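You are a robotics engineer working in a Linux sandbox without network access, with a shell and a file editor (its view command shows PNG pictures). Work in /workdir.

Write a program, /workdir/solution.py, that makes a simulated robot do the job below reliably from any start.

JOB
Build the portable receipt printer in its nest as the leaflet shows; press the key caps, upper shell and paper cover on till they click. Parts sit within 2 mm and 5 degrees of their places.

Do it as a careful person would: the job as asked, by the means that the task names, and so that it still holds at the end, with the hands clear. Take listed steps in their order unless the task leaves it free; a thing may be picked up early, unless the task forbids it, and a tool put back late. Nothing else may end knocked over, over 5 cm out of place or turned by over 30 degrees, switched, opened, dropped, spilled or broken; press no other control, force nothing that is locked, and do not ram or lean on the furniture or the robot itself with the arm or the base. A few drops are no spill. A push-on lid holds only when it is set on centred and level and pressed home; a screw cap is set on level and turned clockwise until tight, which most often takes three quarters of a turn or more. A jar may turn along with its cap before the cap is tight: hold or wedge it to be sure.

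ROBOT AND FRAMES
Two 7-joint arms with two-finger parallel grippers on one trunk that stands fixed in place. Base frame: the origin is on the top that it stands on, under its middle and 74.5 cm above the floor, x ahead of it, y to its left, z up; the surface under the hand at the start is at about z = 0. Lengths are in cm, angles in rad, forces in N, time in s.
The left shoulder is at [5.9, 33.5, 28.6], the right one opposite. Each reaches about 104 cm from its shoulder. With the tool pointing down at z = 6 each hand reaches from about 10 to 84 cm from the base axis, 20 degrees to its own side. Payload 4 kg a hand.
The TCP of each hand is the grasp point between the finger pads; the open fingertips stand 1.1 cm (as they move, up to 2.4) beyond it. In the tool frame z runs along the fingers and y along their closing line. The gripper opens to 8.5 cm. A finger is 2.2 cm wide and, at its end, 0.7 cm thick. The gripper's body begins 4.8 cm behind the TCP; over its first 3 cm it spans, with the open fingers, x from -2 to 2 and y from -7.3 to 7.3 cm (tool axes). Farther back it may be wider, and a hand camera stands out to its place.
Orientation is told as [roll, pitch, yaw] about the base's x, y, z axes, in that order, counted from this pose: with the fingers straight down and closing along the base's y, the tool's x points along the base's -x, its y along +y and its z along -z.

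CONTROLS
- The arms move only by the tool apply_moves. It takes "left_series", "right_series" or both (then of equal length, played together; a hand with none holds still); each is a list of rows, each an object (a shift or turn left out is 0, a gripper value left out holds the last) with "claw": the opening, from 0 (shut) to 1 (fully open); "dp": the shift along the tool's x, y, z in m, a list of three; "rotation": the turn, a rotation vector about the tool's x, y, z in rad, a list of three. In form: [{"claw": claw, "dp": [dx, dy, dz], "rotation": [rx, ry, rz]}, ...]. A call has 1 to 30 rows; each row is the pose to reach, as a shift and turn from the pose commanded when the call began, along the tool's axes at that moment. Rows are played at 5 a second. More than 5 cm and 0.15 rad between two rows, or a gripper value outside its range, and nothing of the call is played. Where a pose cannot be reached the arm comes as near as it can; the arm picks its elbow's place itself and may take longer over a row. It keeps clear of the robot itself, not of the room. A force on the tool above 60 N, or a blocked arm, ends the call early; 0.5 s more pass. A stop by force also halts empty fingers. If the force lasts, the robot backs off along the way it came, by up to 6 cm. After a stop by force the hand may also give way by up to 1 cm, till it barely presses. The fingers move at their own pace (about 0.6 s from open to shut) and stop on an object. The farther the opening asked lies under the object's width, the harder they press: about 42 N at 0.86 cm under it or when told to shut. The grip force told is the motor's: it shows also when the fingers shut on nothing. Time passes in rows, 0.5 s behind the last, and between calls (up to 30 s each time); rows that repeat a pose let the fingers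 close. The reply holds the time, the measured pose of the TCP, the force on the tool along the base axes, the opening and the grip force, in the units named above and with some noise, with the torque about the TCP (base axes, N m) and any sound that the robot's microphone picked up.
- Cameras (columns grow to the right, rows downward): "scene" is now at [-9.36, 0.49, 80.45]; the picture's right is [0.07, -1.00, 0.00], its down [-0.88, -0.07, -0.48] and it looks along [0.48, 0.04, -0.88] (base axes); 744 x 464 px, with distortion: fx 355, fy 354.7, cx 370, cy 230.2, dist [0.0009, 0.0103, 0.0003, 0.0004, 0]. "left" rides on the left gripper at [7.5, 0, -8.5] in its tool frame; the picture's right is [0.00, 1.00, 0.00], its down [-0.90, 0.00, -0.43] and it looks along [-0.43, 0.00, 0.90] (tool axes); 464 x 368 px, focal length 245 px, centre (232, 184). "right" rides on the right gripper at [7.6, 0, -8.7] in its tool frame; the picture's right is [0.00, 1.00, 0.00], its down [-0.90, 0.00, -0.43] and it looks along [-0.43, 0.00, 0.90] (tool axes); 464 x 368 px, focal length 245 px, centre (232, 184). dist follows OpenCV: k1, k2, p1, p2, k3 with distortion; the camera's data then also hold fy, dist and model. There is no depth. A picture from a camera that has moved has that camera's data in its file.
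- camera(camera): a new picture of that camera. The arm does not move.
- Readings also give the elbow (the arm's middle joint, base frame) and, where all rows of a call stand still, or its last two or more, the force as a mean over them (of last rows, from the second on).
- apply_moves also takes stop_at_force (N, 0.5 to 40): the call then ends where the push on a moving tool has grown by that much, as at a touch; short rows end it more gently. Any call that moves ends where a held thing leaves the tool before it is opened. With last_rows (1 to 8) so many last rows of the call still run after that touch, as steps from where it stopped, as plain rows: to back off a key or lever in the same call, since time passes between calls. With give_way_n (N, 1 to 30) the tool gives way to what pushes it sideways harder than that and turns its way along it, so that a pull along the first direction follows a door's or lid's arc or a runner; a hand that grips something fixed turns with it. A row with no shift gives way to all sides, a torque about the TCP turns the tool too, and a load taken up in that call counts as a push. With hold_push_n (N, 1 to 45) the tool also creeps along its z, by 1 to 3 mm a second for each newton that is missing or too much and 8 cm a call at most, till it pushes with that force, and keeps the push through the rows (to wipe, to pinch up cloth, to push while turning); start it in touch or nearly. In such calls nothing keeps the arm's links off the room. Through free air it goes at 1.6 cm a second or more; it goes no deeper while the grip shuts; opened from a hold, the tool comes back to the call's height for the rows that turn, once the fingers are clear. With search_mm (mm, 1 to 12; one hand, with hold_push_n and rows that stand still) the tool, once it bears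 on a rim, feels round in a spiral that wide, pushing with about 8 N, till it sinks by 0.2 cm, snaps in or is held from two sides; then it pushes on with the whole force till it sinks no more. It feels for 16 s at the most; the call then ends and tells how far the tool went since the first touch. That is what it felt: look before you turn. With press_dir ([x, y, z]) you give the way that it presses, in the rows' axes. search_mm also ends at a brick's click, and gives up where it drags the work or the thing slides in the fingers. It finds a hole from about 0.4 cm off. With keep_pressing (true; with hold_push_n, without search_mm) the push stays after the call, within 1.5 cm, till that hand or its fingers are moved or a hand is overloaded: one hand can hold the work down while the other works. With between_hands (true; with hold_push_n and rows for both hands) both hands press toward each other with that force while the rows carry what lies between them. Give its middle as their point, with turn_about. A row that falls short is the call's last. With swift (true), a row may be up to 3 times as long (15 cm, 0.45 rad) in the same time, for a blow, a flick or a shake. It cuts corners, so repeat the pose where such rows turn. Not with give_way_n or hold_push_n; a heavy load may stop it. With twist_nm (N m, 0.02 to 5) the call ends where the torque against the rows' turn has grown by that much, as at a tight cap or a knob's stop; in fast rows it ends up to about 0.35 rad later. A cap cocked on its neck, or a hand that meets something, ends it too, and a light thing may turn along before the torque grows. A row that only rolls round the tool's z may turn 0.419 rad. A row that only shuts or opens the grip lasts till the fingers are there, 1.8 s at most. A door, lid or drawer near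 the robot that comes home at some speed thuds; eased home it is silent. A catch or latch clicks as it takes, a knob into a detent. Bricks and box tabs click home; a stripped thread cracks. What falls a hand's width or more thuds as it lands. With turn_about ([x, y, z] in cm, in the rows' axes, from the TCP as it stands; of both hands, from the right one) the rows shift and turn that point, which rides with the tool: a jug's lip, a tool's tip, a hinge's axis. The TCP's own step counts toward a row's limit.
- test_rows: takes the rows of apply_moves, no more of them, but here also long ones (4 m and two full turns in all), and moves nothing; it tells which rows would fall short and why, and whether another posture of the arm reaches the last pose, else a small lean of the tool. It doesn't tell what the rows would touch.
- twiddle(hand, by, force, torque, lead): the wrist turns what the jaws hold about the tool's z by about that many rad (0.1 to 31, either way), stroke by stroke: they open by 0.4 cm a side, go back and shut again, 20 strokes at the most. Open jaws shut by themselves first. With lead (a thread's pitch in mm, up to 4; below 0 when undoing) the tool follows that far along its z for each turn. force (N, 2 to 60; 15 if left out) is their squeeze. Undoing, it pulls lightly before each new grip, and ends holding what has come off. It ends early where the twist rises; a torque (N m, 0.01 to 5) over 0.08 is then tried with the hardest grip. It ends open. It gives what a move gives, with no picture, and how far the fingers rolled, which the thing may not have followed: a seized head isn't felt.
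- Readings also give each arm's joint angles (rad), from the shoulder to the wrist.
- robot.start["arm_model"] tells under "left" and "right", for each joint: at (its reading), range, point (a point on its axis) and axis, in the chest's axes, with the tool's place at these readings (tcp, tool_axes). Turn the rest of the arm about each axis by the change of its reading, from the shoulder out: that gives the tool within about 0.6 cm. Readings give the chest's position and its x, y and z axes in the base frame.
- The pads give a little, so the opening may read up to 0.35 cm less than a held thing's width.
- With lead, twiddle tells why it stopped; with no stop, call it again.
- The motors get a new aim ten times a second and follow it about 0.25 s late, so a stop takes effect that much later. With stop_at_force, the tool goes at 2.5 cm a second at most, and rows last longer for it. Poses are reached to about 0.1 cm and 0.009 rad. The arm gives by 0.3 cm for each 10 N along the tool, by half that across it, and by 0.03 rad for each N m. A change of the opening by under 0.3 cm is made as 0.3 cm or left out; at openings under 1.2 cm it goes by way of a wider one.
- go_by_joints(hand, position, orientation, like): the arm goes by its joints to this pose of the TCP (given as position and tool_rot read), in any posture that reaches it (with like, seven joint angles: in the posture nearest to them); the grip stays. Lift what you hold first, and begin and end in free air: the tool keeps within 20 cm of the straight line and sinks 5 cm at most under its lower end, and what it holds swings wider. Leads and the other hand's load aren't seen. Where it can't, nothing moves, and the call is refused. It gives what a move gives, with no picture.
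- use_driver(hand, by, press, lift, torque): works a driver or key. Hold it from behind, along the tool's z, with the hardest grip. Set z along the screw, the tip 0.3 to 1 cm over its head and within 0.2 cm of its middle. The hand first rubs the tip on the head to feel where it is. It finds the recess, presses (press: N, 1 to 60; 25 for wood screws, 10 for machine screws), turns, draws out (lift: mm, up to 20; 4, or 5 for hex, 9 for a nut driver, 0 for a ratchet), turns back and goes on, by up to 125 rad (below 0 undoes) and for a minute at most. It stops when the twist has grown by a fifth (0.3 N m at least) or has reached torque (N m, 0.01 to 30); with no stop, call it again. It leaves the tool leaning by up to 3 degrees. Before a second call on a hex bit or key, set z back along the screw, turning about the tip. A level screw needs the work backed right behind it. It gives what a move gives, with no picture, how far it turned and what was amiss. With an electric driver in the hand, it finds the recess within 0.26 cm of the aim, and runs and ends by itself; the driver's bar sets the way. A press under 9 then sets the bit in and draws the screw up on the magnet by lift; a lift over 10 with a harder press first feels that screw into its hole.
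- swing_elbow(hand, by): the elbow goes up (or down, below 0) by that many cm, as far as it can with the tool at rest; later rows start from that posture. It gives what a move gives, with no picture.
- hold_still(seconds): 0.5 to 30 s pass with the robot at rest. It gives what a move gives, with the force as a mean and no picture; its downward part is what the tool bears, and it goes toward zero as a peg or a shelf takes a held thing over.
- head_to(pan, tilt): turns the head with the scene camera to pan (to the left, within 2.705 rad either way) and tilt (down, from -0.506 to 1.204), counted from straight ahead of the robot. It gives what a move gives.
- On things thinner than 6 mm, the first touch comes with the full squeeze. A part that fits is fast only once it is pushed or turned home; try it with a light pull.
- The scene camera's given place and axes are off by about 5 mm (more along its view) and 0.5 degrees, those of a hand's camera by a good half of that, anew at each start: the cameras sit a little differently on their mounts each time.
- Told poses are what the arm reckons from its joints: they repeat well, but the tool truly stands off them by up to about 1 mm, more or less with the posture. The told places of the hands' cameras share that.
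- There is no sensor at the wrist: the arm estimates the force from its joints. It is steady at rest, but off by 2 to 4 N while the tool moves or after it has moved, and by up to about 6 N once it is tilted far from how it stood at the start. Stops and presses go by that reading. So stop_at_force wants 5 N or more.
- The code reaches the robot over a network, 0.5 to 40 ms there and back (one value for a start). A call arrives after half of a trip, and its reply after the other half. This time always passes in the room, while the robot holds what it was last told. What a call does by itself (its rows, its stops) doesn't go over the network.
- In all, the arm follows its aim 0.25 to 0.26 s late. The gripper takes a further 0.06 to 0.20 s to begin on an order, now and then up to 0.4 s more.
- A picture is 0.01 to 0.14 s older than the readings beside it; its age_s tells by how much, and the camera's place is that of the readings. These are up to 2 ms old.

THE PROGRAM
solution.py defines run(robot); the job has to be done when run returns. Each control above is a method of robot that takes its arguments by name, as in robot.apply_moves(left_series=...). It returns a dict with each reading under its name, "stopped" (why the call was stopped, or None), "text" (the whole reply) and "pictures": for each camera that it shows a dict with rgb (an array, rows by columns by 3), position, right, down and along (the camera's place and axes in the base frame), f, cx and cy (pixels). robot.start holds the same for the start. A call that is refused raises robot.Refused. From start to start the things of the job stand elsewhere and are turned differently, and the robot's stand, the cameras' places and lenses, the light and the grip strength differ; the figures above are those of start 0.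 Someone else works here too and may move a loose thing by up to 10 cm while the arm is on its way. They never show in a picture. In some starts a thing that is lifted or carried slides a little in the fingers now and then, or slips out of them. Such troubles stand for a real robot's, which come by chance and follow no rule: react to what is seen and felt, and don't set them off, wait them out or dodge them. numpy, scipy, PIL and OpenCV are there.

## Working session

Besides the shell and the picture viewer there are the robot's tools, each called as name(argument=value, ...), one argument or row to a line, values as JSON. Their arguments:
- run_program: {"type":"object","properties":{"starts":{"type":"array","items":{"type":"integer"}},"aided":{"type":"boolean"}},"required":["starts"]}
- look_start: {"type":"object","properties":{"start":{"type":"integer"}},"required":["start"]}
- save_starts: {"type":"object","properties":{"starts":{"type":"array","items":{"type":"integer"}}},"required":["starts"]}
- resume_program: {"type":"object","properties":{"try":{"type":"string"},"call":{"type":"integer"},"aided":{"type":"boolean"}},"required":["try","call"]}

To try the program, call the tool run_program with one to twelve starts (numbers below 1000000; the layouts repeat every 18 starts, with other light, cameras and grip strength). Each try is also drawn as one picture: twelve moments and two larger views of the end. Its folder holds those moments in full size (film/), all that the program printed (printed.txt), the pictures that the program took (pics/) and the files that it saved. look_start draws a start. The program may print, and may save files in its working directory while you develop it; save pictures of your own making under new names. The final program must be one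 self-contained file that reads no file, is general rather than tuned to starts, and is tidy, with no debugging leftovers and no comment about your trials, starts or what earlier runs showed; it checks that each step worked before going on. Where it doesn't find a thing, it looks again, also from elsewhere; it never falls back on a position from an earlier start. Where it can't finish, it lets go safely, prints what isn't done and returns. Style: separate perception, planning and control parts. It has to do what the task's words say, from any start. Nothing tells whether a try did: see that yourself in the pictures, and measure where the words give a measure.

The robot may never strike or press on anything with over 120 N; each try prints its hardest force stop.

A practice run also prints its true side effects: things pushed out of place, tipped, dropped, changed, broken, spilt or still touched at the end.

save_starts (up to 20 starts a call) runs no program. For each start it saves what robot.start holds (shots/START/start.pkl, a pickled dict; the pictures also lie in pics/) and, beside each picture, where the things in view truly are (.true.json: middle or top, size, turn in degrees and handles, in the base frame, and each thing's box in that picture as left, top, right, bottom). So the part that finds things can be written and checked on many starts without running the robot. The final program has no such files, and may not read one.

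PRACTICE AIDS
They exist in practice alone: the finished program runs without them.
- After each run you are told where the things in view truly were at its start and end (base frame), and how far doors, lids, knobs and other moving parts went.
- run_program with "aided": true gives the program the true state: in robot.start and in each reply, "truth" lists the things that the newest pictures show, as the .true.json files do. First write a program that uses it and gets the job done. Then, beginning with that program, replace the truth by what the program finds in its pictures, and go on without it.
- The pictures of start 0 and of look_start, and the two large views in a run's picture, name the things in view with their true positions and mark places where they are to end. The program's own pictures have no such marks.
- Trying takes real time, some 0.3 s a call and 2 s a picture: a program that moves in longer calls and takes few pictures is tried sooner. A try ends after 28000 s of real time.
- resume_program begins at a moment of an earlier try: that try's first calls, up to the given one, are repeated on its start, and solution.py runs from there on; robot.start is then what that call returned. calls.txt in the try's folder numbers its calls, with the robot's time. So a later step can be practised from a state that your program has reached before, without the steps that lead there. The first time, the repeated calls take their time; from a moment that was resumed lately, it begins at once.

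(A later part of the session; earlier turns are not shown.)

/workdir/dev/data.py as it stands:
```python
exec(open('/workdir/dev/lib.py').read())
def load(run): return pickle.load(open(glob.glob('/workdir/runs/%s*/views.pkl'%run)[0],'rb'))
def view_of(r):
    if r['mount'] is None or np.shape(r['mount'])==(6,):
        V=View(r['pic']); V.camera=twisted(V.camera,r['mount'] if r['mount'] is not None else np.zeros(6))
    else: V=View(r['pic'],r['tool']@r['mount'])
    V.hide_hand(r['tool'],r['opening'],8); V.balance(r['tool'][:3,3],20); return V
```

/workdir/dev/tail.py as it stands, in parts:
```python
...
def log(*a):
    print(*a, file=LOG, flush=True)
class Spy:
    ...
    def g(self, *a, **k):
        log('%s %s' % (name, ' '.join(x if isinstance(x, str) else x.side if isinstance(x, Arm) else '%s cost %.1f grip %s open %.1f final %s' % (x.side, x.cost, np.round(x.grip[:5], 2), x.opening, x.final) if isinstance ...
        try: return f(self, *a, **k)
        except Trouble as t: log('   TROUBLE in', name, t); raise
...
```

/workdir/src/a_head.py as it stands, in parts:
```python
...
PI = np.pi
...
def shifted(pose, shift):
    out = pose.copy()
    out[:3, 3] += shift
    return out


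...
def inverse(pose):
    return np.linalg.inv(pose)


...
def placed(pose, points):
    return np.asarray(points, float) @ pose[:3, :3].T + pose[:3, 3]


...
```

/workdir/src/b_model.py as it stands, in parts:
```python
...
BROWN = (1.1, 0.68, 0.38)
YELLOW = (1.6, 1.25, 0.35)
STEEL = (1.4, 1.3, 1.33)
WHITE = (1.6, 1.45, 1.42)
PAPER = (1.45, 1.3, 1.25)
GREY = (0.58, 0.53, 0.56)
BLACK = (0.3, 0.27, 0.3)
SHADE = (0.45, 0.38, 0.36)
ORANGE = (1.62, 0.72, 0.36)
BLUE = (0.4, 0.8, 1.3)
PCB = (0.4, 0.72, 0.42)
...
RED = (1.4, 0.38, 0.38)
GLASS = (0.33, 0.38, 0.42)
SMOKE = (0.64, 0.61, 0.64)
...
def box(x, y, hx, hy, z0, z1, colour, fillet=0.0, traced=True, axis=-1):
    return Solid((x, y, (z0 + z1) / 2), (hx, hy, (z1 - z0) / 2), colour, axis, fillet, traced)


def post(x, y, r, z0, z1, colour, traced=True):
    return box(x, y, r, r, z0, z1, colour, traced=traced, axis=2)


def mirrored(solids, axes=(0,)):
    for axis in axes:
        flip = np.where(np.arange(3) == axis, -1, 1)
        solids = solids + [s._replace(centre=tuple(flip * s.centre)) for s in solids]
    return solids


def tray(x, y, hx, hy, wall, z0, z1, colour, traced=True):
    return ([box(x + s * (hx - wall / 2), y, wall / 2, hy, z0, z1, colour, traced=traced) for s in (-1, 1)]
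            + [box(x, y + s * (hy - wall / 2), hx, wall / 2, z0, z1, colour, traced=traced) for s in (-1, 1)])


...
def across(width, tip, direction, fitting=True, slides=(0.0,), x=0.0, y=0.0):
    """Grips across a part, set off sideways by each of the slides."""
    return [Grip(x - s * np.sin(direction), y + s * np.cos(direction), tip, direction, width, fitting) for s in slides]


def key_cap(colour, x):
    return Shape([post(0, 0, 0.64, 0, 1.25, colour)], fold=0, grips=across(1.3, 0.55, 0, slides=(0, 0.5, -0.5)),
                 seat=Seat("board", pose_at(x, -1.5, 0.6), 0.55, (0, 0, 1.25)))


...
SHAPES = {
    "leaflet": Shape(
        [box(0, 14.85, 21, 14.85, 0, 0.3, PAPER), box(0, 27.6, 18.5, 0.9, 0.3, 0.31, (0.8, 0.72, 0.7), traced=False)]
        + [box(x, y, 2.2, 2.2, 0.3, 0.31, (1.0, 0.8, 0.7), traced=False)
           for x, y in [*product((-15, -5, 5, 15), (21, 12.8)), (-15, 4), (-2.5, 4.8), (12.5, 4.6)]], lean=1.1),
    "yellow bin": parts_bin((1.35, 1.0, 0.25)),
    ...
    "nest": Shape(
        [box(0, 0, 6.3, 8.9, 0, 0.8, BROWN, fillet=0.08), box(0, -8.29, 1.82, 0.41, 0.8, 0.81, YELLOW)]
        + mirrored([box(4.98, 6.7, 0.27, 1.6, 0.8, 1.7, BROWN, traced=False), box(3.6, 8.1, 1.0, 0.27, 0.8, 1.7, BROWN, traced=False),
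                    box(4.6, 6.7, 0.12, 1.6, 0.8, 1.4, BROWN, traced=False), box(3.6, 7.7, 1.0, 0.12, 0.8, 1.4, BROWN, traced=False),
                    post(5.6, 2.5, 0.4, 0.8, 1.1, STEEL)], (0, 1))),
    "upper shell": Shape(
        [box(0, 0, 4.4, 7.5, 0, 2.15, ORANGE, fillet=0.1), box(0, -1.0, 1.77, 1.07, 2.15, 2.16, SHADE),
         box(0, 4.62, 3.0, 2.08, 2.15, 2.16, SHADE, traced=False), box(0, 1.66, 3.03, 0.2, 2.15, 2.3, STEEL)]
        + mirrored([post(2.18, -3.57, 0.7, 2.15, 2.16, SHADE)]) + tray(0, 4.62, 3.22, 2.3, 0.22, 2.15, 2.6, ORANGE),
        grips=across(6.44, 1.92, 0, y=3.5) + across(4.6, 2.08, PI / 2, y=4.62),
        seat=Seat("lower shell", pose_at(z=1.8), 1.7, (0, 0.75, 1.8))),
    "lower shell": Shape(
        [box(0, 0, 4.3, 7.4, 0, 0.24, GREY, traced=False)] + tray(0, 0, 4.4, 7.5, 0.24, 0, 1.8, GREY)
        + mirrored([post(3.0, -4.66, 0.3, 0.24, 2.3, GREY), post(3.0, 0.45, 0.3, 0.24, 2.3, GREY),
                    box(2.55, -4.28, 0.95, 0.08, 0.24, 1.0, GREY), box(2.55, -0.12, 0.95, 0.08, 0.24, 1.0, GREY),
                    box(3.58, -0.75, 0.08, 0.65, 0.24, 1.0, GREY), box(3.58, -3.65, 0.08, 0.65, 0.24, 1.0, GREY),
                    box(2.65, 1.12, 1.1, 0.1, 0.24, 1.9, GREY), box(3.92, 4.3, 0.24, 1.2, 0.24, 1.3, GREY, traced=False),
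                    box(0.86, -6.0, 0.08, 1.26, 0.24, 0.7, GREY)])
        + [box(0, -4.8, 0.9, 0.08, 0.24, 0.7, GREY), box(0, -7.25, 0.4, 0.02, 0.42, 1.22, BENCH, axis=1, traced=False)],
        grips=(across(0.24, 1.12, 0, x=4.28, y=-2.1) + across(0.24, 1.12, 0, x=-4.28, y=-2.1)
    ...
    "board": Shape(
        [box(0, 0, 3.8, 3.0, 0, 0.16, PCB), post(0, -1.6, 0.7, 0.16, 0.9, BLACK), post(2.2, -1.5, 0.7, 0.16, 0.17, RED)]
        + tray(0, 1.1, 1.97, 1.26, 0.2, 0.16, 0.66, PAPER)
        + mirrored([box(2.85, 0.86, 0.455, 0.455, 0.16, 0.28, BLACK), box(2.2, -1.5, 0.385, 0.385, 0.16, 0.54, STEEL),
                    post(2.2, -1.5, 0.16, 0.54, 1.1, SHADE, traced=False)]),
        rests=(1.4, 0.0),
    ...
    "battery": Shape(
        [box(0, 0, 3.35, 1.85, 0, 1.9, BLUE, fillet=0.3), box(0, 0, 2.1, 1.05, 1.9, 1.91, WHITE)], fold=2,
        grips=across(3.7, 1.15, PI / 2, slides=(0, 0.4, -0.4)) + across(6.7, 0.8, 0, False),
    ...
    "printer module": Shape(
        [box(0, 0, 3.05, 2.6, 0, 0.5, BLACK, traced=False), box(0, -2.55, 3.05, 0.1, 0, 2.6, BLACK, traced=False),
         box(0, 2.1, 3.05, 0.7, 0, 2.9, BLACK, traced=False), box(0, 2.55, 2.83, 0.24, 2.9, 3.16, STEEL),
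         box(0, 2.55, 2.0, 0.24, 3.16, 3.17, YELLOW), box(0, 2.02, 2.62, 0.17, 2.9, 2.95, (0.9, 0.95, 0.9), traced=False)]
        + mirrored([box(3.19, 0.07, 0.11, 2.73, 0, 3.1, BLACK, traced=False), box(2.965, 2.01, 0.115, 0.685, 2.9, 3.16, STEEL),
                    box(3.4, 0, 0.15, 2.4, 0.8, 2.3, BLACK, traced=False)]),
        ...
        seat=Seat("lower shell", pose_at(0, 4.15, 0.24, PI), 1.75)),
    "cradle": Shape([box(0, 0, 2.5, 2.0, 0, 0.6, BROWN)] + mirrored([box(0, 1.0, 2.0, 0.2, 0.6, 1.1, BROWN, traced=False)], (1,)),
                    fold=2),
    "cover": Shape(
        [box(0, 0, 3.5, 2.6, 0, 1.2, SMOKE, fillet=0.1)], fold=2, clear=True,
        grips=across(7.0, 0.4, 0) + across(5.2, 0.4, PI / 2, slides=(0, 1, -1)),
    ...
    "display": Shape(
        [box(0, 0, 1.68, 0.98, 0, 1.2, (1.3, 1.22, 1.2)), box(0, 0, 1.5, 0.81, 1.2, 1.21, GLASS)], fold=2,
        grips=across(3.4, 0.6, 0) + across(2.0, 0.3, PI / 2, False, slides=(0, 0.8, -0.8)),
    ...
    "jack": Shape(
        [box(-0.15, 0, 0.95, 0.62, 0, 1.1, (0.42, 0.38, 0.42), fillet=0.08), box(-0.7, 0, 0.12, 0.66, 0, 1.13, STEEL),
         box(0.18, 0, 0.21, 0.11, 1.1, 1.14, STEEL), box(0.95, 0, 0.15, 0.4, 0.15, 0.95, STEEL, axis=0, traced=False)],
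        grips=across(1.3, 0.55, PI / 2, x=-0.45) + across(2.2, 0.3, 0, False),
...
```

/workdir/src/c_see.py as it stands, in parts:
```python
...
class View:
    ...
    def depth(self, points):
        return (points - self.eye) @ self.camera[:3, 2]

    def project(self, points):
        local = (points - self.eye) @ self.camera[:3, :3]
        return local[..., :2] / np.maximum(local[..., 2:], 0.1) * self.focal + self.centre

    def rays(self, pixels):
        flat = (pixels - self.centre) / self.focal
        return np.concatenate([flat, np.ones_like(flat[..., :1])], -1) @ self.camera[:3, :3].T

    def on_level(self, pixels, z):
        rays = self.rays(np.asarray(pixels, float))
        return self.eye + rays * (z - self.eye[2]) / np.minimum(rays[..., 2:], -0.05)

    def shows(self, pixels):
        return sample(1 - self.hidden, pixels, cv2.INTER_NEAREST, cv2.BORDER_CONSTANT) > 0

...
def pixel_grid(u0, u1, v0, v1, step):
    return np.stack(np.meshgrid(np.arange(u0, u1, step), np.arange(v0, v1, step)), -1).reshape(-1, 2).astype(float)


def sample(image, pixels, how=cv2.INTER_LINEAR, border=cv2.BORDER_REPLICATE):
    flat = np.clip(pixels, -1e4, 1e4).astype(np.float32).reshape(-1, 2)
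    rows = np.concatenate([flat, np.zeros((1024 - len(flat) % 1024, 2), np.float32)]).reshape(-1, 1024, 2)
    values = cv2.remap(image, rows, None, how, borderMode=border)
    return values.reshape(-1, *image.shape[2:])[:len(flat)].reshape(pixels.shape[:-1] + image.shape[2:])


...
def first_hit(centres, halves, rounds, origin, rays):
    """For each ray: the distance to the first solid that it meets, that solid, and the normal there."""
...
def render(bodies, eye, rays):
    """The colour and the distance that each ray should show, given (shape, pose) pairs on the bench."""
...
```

View /tmp/m0.png

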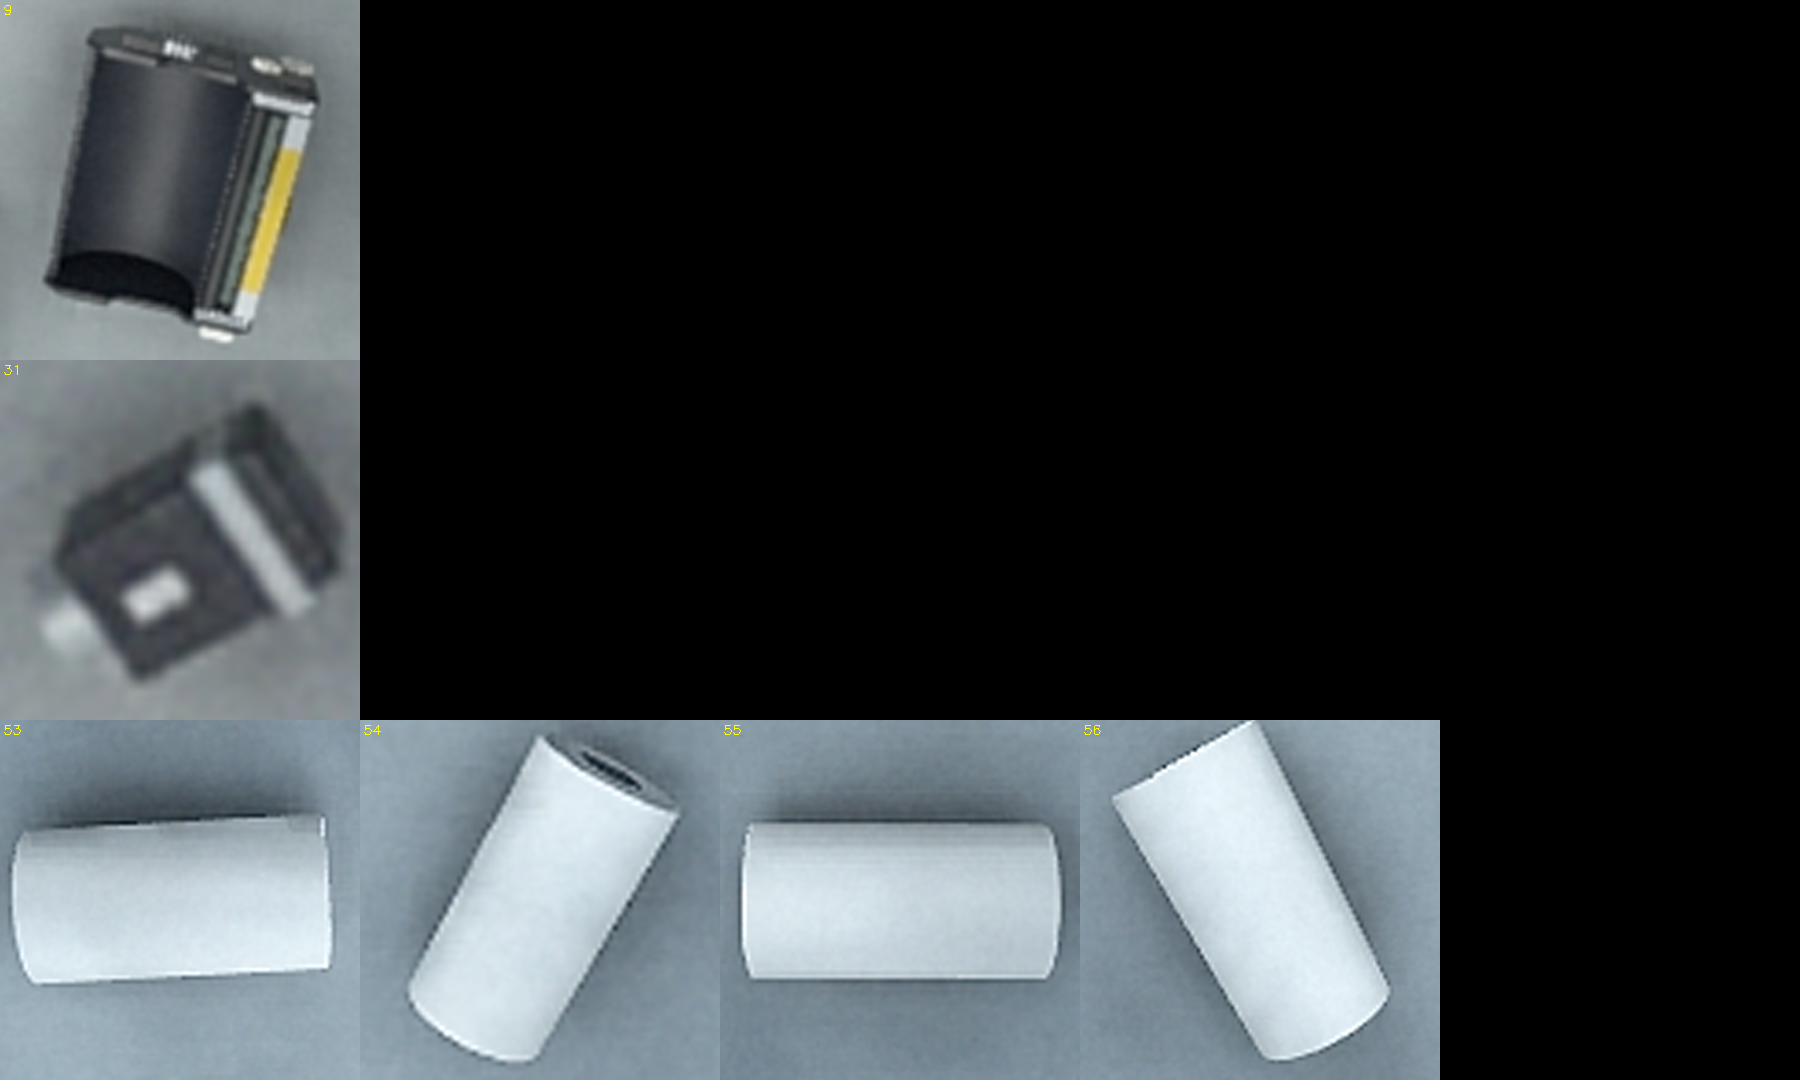

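```bash
cd /workdir && python3 - <<'E'
s=open('src/b_model.py').read()
def rep(a,b):
    global s
    assert a in s,a
    s=s.replace(a,b)
rep("[box(0, 0, 6.3, 8.9, 0, 0.8, BROWN, fillet=0.08), box(0, -8.29, 1.82, 0.41, 0.8, 0.81, YELLOW)]","[box(0, 0, 6.24, 8.83, 0, 0.81, BROWN, fillet=0.12), box(0, -8.19, 1.81, 0.41, 0.81, 0.82, YELLOW)]")
rep("post(5.6, 2.5, 0.4, 0.8, 1.1, STEEL)","post(5.5, 2.5, 0.38, 0.8, 1.13, STEEL)")
rep("""        [box(0, 0, 4.4, 7.5, 0, 2.15, ORANGE, fillet=0.1), box(0, -1.0, 1.77, 1.07, 2.15, 2.16, SHADE),
         box(0, 4.62, 3.0, 2.08, 2.15, 2.16, SHADE, traced=False), box(0, 1.66, 3.03, 0.2, 2.15, 2.3, STEEL)]
        + mirrored([post(2.18, -3.57, 0.7, 2.15, 2.16, SHADE)]) + tray(0, 4.62, 3.22, 2.3, 0.22, 2.15, 2.6, ORANGE),""",
"""        [box(0, 0, 4.4, 7.5, 0, 1.95, ORANGE, fillet=0.08), box(0, -1.0, 1.79, 1.08, 1.95, 1.96, SHADE),
         box(0, 4.64, 3.02, 2.11, 1.95, 1.96, SHADE, traced=False), box(0, 1.7, 3.1, 0.21, 1.95, 2.14, STEEL)]
        + mirrored([post(2.2, -3.6, 0.71, 1.95, 1.96, SHADE)]) + tray(0, 4.64, 3.24, 2.33, 0.22, 1.95, 2.58, ORANGE),""")
rep("grips=across(6.44, 1.92, 0, y=3.5) + across(4.6, 2.08, PI / 2, y=4.62),","grips=across(6.48, 2.05, 0, y=3.5) + across(4.66, 2.2, PI / 2, y=4.64),")
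rep("(0, 0.75, 1.8)","(0, 0.75, 1.95)")
rep("tray(0, 0, 4.4, 7.5, 0.24, 0, 1.8, GREY)","tray(0, 0, 4.39, 7.49, 0.25, 0, 1.79, GREY)")
rep("post(3.0, -4.66, 0.3, 0.24, 2.3, GREY), post(3.0, 0.45, 0.3, 0.24, 2.3, GREY),","post(3.0, -4.65, 0.3, 0.24, 2.28, GREY), post(3.0, 0.45, 0.3, 0.24, 2.28, GREY),")
rep("box(2.55, -4.28, 0.95, 0.08, 0.24, 1.0, GREY), box(2.55, -0.12, 0.95, 0.08, 0.24, 1.0, GREY),","box(2.55, -4.23, 0.95, 0.11, 0.24, 1.04, GREY), box(2.55, -0.17, 0.95, 0.11, 0.24, 1.04, GREY),")
rep("box(3.58, -0.75, 0.08, 0.65, 0.24, 1.0, GREY), box(3.58, -3.65, 0.08, 0.65, 0.24, 1.0, GREY),","box(3.55, -0.75, 0.11, 0.66, 0.24, 1.04, GREY), box(3.55, -3.65, 0.11, 0.66, 0.24, 1.04, GREY),")
rep("box(2.65, 1.12, 1.1, 0.1, 0.24, 1.9, GREY)","box(2.51, 1.17, 1.11, 0.13, 0.24, 1.9, GREY)")
rep("box(0.86, -6.0, 0.08, 1.26, 0.24, 0.7, GREY)","box(0.86, -5.97, 0.11, 1.27, 0.24, 0.73, GREY)")
rep("box(0, -4.8, 0.9, 0.08, 0.24, 0.7, GREY)","box(0, -4.79, 0.94, 0.11, 0.24, 0.68, GREY)")
rep("""[box(0, 0, 3.8, 3.0, 0, 0.16, PCB), post(0, -1.6, 0.7, 0.16, 0.9, BLACK), post(2.2, -1.5, 0.7, 0.16, 0.17, RED)]
        + tray(0, 1.1, 1.97, 1.26, 0.2, 0.16, 0.66, PAPER)
        + mirrored([box(2.85, 0.86, 0.455, 0.455, 0.16, 0.28, BLACK), box(2.2, -1.5, 0.385, 0.385, 0.16, 0.54, STEEL),
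                    post(2.2, -1.5, 0.16, 0.54, 1.1, SHADE, traced=False)]),""",
"""[box(0, 0, 3.8, 3.0, 0, 0.2, PCB), post(0, -1.6, 0.68, 0.2, 1.13, BLACK), post(2.2, -1.5, 0.72, 0.2, 0.22, RED)]
        + tray(0, 1.1, 1.99, 1.26, 0.19, 0.2, 0.69, PAPER)
        + mirrored([box(2.85, 0.86, 0.46, 0.46, 0.2, 0.3, BLACK), box(2.2, -1.5, 0.4, 0.4, 0.2, 0.56, STEEL),
                    post(2.2, -1.5, 0.16, 0.56, 1.1, SHADE, traced=False)]),""")
rep("[box(0, 0, 3.35, 1.85, 0, 1.9, BLUE, fillet=0.3), box(0, 0, 2.1, 1.05, 1.9, 1.91, WHITE)]","[box(0, 0, 3.32, 1.82, 0, 1.88, BLUE, fillet=0.5), box(0, 0, 2.02, 1.02, 1.88, 1.89, WHITE)]")
rep("""box(0, 2.1, 3.05, 0.7, 0, 2.9, BLACK, traced=False), box(0, 2.55, 2.83, 0.24, 2.9, 3.16, STEEL),
         box(0, 2.55, 2.0, 0.24, 3.16, 3.17, YELLOW), box(0, 2.02, 2.62, 0.17, 2.9, 2.95, (0.9, 0.95, 0.9), traced=False)]
        + mirrored([box(3.19, 0.07, 0.11, 2.73, 0, 3.1, BLACK, traced=False), box(2.965, 2.01, 0.115, 0.685, 2.9, 3.16, STEEL),""",
"""box(0, 2.05, 3.05, 0.7, 0, 2.9, BLACK, traced=False), box(0, 2.48, 2.77, 0.26, 2.95, 3.12, STEEL),
         box(0, 2.48, 2.0, 0.26, 3.12, 3.13, YELLOW), box(0, 1.97, 2.62, 0.17, 2.9, 2.95, (0.9, 0.95, 0.9), traced=False)]
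        + mirrored([box(3.19, 0.03, 0.11, 2.73, 0, 3.05, BLACK, traced=False), box(2.99, 1.97, 0.13, 0.7, 2.95, 3.09, STEEL),""")
rep("box(0, -2.55, 3.05, 0.1, 0, 2.6, BLACK, traced=False)","box(0, -2.6, 3.05, 0.1, 0, 2.6, BLACK)")
rep("box(0, 0, 2.5, 2.0, 0, 0.6, BROWN)","box(0, 0, 2.5, 2.0, 0, 0.58, BROWN)")
rep("box(0, 0, 3.5, 2.6, 0, 1.2, SMOKE, fillet=0.1)","box(0, 0, 3.51, 2.61, 0, 1.17, SMOKE, fillet=0.06)")
rep("post(0, 0, 0.64, 0, 1.25, colour)","post(0, 0, 0.64, 0, 1.18, colour)")
rep("[box(0, 0, 1.68, 0.98, 0, 1.2, (1.3, 1.22, 1.2)), box(0, 0, 1.5, 0.81, 1.2, 1.21, GLASS)]","[box(0, 0, 1.7, 1.0, 0, 1.23, (1.3, 1.22, 1.2)), box(0, 0, 1.52, 0.82, 1.23, 1.24, GLASS)]")
rep("[box(-0.15, 0, 0.95, 0.62, 0, 1.1, (0.42, 0.38, 0.42), fillet=0.08), box(-0.7, 0, 0.12, 0.66, 0, 1.13, STEEL),","[box(-0.17, 0, 0.94, 0.64, 0, 1.09, (0.42, 0.38, 0.42), fillet=0.06), box(-0.7, 0, 0.12, 0.67, 0, 1.12, STEEL),")
rep("box(0.18, 0, 0.21, 0.11, 1.1, 1.14, STEEL)","box(0.18, 0, 0.22, 0.12, 1.09, 1.15, STEEL)")
open('src/b_model.py','w').write(s)
E
cat > dev/truthviews.py <<'E'
exec(open('/workdir/dev/data.py').read())
def all_views(runs=('013_start19','013_start21','013_start24','013_start27')):
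    B=pickle.load(open('/workdir/dev/bundle.pkl','rb'))
    for run in runs:
        for i,r in enumerate(load(run)):
            V=view_of(r); V.camera=shifted(B[run,i][0],[0,0,0.045]); yield run,i,r,V,B[run,i][1]
E
cat > /tmp/col.py <<'E'
exec(open('/workdir/dev/truthviews.py').read())
import collections
C=collections.defaultdict(lambda:collections.defaultdict(list)); AO=collections.defaultdict(list); LV=collections.defaultdict(list)
for run,i,r,V,th in all_views():
    px=pixel_grid(0,464,0,368,2); px=px[V.shows(px)]; rays=V.rays(px); col=sample(V.balanced,px)
    LV[run,r['side']].append(V.rgb[100,100]/V.balanced[100,100])
    _,dist=render([(SHAPES[n],p) for n,p in th.items()],V.eye,rays)
    for n,p in th.items():
        sh=SHAPES[n]; c=placed(p,sh.middle); u=V.project(c)
        if V.depth(c)>27 or not(20<u[0]<444 and 20<u[1]<348): continue
        w=np.flatnonzero(np.linalg.norm(px-u,axis=1)<(sh.radius+5)*245/V.depth(c))
        hit,so,no=first_hit(sh.centres,sh.halves,sh.round,placed(inverse(p),V.eye),rays[w]@p[:3,:3])
        ok=np.isfinite(hit)&(hit<dist[w]+1e-3)
        for k in set(so[ok]):
            s=sh.solids[k]; key=(n,tuple(np.round(np.r_[np.abs(s.centre),s.half],2)))
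            for nm,m in (('top',no[:,2]>0.8),('side',no[:,2]<0.3)):
                mm=ok&(so==k)&m
                if mm.sum()>2: C[key+(nm,)][run,r['side']].append(np.median(col[w][mm],0))
        b=~np.isfinite(dist[w]); g=placed(inverse(p),V.on_level(px[w][b],0)); d=np.linalg.norm(np.maximum(np.abs(g[:,:2]-sh.middle[:2])-sh.half[:2],0),axis=1)
        AO[n].append([np.median(col[w][b][(d>=a)&(d<bb)].mean(1)) if ((d>=a)&(d<bb)).sum()>3 else np.nan for a,bb in ((0,.3),(.3,.7),(.7,1.5),(1.5,3))])
for k in LV: print(k,np.median(LV[k],0).round(0),np.std(LV[k],0).round(0))
for k,d in sorted(C.items()):
    m=np.array([np.median(x,0) for x in d.values()]); allv=np.concatenate([x for x in d.values()])
    if len(allv)>8: print(k[0][:11],' '.join('%g'%x for x in k[1]),k[2],np.median(m,0).round(2),'sd %.2f'%np.std(np.log(allv.mean(1))))
for n,a in AO.items(): print(n,np.nanmedian(a,0).round(2))
E
python3 /tmp/col.py
```

```text
('013_start19', 'left') [147. 166. 179.] [14. 15. 17.]
('013_start19', 'right') [130. 152. 166.] [6. 6. 7.]
('013_start21', 'left') [139. 141. 141.] [10. 10. 10.]
('013_start24', 'left') [143. 155. 158.] [ 9. 10. 10.]
('013_start24', 'right') [154. 162. 166.] [8. 8. 8.]
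('013_start27', 'left') [129. 140. 142.] [10. 10. 10.]
('013_start27', 'right') [137. 147. 149.] [7. 8. 8.]
battery 0 0 0.94 3.32 1.82 0.94 side [0.31 0.5  0.71] sd 0.18
battery 0 0 0.94 3.32 1.82 0.94 top [0.5  0.83 1.23] sd 0.11
battery 0 0 1.88 2.02 1.02 0.01 top [1.51 1.44 1.42] sd 0.12
board 0 0 0.1 3.8 3 0.1 side [0.3  0.45 0.35] sd 0.31
board 0 0 0.1 3.8 3 0.1 top [0.41 0.75 0.48] sd 0.17
board 0 0.06 0.44 1.99 0.1 0.24 side [0.64 0.68 0.58] sd 0.19
board 0 0.06 0.44 1.99 0.1 0.24 top [1.41 1.35 1.25] sd 0.14
board 0 1.6 0.66 0.68 0.68 0.46 side [0.16 0.2  0.18] sd 0.20
board 0 1.6 0.66 0.68 0.68 0.46 top [0.42 0.41 0.41] sd 0.18
board 0 2.26 0.44 1.99 0.1 0.24 side [0.86 0.89 0.8 ] sd 0.24
board 0 2.26 0.44 1.99 0.1 0.24 top [1.44 1.41 1.33] sd 0.12
board 1.9 1.1 0.44 0.1 1.26 0.24 side [0.69 0.72 0.63] sd 0.24
board 1.9 1.1 0.44 0.1 1.26 0.24 top [1.52 1.46 1.37] sd 0.11
board 2.2 1.5 0.21 0.72 0.72 0.01 top [1.09 0.56 0.47] sd 0.11
board 2.2 1.5 0.38 0.4 0.4 0.18 side [0.7  0.54 0.43] sd 0.18
board 2.2 1.5 0.38 0.4 0.4 0.18 top [1.44 1.37 1.3 ] sd 0.15
board 2.2 1.5 0.83 0.16 0.16 0.27 side [0.7  0.67 0.56] sd 0.23
board 2.2 1.5 0.83 0.16 0.16 0.27 top [1.02 0.88 0.76] sd 0.26
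board 2.85 0.86 0.25 0.46 0.46 0.05 side [0.41 0.67 0.47] sd 0.19
board 2.85 0.86 0.25 0.46 0.46 0.05 top [0.37 0.39 0.37] sd 0.17
board rest 0 0 0.7 3 2.2 0.7 side [0.26 0.21 0.13] sd 0.30
cover 0 0 0.58 3.51 2.61 0.58 side [0.53 0.55 0.58] sd 0.13
cover 0 0 0.58 3.51 2.61 0.58 top [0.6  0.61 0.64] sd 0.04
cradle 0 0 0.29 2.5 2 0.29 side [0.46 0.33 0.24] sd 0.27
cradle 0 0 0.29 2.5 2 0.29 top [0.9  0.61 0.43] sd 0.14
cradle 0 1 0.85 2 0.2 0.25 side [0.75 0.49 0.34] sd 0.37
cradle 0 1 0.85 2 0.2 0.25 top [1.01 0.68 0.46] sd 0.14
display 0 0 0.62 1.7 1 0.62 side [0.64 0.6  0.6 ] sd 0.20
display 0 0 0.62 1.7 1 0.62 top [1.32 1.26 1.25] sd 0.12
display 0 0 1.23 1.52 0.82 0.01 top [0.24 0.34 0.38] sd 0.34
green cap 0 0 0.59 0.64 0.64 0.59 side [0.25 0.5  0.3 ] sd 0.21
green cap 0 0 0.59 0.64 0.64 0.59 top [0.52 1.16 0.64] sd 0.16
jack 0.17 0 0.55 0.94 0.64 0.55 side [0.24 0.25 0.26] sd 0.38
jack 0.17 0 0.55 0.94 0.64 0.55 top [0.45 0.44 0.47] sd 0.22
jack 0.18 0 1.12 0.22 0.12 0.03 top [1.39 1.33 1.33] sd 0.16
jack 0.7 0 0.56 0.12 0.67 0.56 side [0.56 0.58 0.59] sd 0.19
jack 0.7 0 0.56 0.12 0.67 0.56 top [1.23 1.21 1.22] sd 0.13
jack 0.95 0 0.55 0.15 0.4 0.4 side [0.52 0.54 0.55] sd 0.18
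jack 0.95 0 0.55 0.15 0.4 0.4 top [1.2  1.18 1.19] sd 0.13
lower shell 0 0 0.12 4.3 7.4 0.12 top [0.54 0.53 0.56] sd 0.12
lower shell 0 4.79 0.46 0.94 0.11 0.22 side [0.22 0.22 0.24] sd 0.30
lower shell 0 4.79 0.46 0.94 0.11 0.22 top [0.51 0.48 0.5 ] sd 0.14
lower shell 0 7.25 0.82 0.4 0.02 0.4 side [0.45 0.44 0.45] sd 0.35
lower shell 0 7.36 0.9 4.39 0.12 0.9 side [0.27 0.28 0.3 ] sd 0.49
lower shell 0 7.36 0.9 4.39 0.12 0.9 top [0.59 0.59 0.61] sd 0.13
lower shell 0.86 5.97 0.48 0.11 1.27 0.24 side [0.16 0.17 0.19] sd 0.56
lower shell 0.86 5.97 0.48 0.11 1.27 0.24 top [0.5  0.48 0.5 ] sd 0.16
lower shell 2.51 1.17 1.07 1.11 0.13 0.83 side [0.16 0.16 0.19] sd 0.34
lower shell 2.51 1.17 1.07 1.11 0.13 0.83 top [0.54 0.52 0.54] sd 0.17
lower shell 2.55 0.17 0.64 0.95 0.11 0.4 side [0.19 0.18 0.2 ] sd 0.66
lower shell 2.55 0.17 0.64 0.95 0.11 0.4 top [0.44 0.43 0.45] sd 0.18
lower shell 2.55 4.23 0.64 0.95 0.11 0.4 side [0.19 0.2  0.22] sd 0.42
lower shell 2.55 4.23 0.64 0.95 0.11 0.4 top [0.45 0.45 0.47] sd 0.20
lower shell 3 0.45 1.26 0.3 0.3 1.02 side [0.12 0.14 0.14] sd 0.39
lower shell 3 0.45 1.26 0.3 0.3 1.02 top [0.41 0.39 0.41] sd 0.19
lower shell 3 4.65 1.26 0.3 0.3 1.02 side [0.15 0.16 0.18] sd 0.25
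lower shell 3 4.65 1.26 0.3 0.3 1.02 top [0.46 0.45 0.45] sd 0.17
lower shell 3.55 0.75 0.64 0.11 0.66 0.4 side [0.18 0.18 0.2 ] sd 0.35
lower shell 3.55 0.75 0.64 0.11 0.66 0.4 top [0.47 0.46 0.49] sd 0.22
lower shell 3.55 3.65 0.64 0.11 0.66 0.4 side [0.19 0.19 0.21] sd 0.37
lower shell 3.55 3.65 0.64 0.11 0.66 0.4 top [0.46 0.45 0.46] sd 0.18
lower shell 3.92 4.3 0.77 0.24 1.2 0.53 side [0.23 0.23 0.24] sd 0.30
lower shell 3.92 4.3 0.77 0.24 1.2 0.53 top [0.44 0.43 0.45] sd 0.24
lower shell 4.26 0 0.9 0.12 7.49 0.9 side [0.22 0.22 0.24] sd 0.57
lower shell 4.26 0 0.9 0.12 7.49 0.9 top [0.6  0.59 0.61] sd 0.14
nest 0 0 0.4 6.24 8.83 0.4 side [0.45 0.35 0.28] sd 0.35
nest 0 0 0.4 6.24 8.83 0.4 top [1.07 0.71 0.48] sd 0.10
nest 0 8.19 0.82 1.81 0.41 0 top [1.65 1.37 0.48] sd 0.08
nest 3.6 7.7 1.1 1 0.12 0.3 side [0.52 0.31 0.16] sd 0.28
nest 3.6 7.7 1.1 1 0.12 0.3 top [0.79 0.49 0.3 ] sd 0.21
nest 3.6 8.1 1.25 1 0.27 0.45 side [0.9  0.6  0.39] sd 0.33
nest 3.6 8.1 1.25 1 0.27 0.45 top [1.06 0.74 0.52] sd 0.11
nest 4.6 6.7 1.1 0.12 1.6 0.3 side [0.53 0.31 0.16] sd 0.24
nest 4.6 6.7 1.1 0.12 1.6 0.3 top [0.74 0.44 0.23] sd 0.18
nest 4.98 6.7 1.25 0.27 1.6 0.45 side [0.89 0.6  0.39] sd 0.40
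nest 4.98 6.7 1.25 0.27 1.6 0.45 top [1.08 0.73 0.5 ] sd 0.12
nest 5.5 2.5 0.96 0.38 0.38 0.16 side [0.55 0.43 0.38] sd 0.43
nest 5.5 2.5 0.96 0.38 0.38 0.16 top [1.2  1.16 1.18] sd 0.27
printer mod 0 0 0.25 3.05 2.6 0.25 top [0.26 0.27 0.3 ] sd 0.21
printer mod 0 1.97 2.92 2.62 0.17 0.03 side [0.38 0.4  0.35] sd 0.27
printer mod 0 1.97 2.92 2.62 0.17 0.03 top [0.59 0.61 0.54] sd 0.17
printer mod 0 2.05 1.45 3.05 0.7 1.45 side [0.26 0.25 0.25] sd 0.33
printer mod 0 2.05 1.45 3.05 0.7 1.45 top [0.33 0.32 0.29] sd 0.15
printer mod 0 2.48 3.04 2.77 0.26 0.08 side [0.71 0.66 0.53] sd 0.30
printer mod 0 2.48 3.04 2.77 0.26 0.08 top [1.43 1.39 1.37] sd 0.10
printer mod 0 2.48 3.12 2 0.26 0 top [1.51 1.23 0.45] sd 0.11
printer mod 0 2.6 1.3 3.05 0.1 1.3 side [0.17 0.17 0.2 ] sd 0.45
printer mod 0 2.6 1.3 3.05 0.1 1.3 top [0.33 0.33 0.36] sd 0.16
printer mod 2.99 1.97 3.02 0.13 0.7 0.07 side [0.67 0.66 0.67] sd 0.30
printer mod 2.99 1.97 3.02 0.13 0.7 0.07 top [1.32 1.26 1.25] sd 0.32
printer mod 3.19 0.03 1.52 0.11 2.73 1.52 side [0.15 0.16 0.18] sd 0.70
printer mod 3.19 0.03 1.52 0.11 2.73 1.52 top [0.48 0.47 0.48] sd 0.27
printer mod 3.4 0 1.55 0.15 2.4 0.75 side [0.36 0.36 0.35] sd 0.50
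printer mod 3.4 0 1.55 0.15 2.4 0.75 top [0.37 0.36 0.36] sd 0.41
red cap 0 0 0.59 0.64 0.64 0.59 side [0.62 0.25 0.24] sd 0.21
red cap 0 0 0.59 0.64 0.64 0.59 top [1.42 0.5  0.47] sd 0.13
roll 0 0 1.5 2.85 1.5 1.5 side [0.79 0.75 0.73] sd 0.17
roll 0 0 1.5 2.85 1.5 1.5 top [1.62 1.52 1.46] sd 0.08
upper shell 0 0 0.98 4.4 7.5 0.98 side [0.85 0.43 0.21] sd 0.20
upper shell 0 0 0.98 4.4 7.5 0.98 top [1.57 0.82 0.42] sd 0.09
upper shell 0 1 1.96 1.79 1.08 0.01 top [0.39 0.3  0.26] sd 0.30
upper shell 0 1.7 2.04 3.1 0.21 0.1 side [0.97 0.56 0.42] sd 0.25
upper shell 0 1.7 2.04 3.1 0.21 0.1 top [0.86 0.69 0.67] sd 0.30
upper shell 0 2.42 2.26 3.24 0.11 0.32 side [0.96 0.42 0.2 ] sd 0.18
upper shell 0 2.42 2.26 3.24 0.11 0.32 top [1.36 0.69 0.46] sd 0.11
upper shell 0 4.64 1.96 3.02 2.11 0.01 top [0.56 0.49 0.47] sd 0.22
upper shell 0 6.86 2.26 3.24 0.11 0.32 side [0.96 0.43 0.19] sd 0.21
upper shell 0 6.86 2.26 3.24 0.11 0.32 top [1.41 0.76 0.45] sd 0.11
upper shell 2.2 3.6 1.96 0.71 0.71 0.01 top [0.27 0.1  0.04] sd 0.65
upper shell 3.13 4.64 2.26 0.11 2.33 0.32 side [0.93 0.36 0.14] sd 0.19
upper shell 3.13 4.64 2.26 0.11 2.33 0.32 top [1.35 0.73 0.42] sd 0.12
nest [0.74 0.84 0.91 0.95]
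lower shell [0.63 0.77 0.89 0.96]
board [0.58 0.81 0.9  0.97]
display [0.72 0.83 0.91 0.96]
green cap [0.82 0.91 0.97 1.  ]
board rest [0.32 0.45 0.74 0.93]
jack [0.74 0.86 0.94 0.97]
upper shell [0.61 0.72 0.83 0.92]
cover [0.88 0.93 0.96 0.96]
battery [0.66 0.79 0.87 0.96]
printer module [0.52 0.7  0.8  0.88]
cradle [0.77 0.86 0.94 0.96]
red cap [0.79 0.88 0.94 0.97]
roll [0.57 0.78 0.88 0.95]
```

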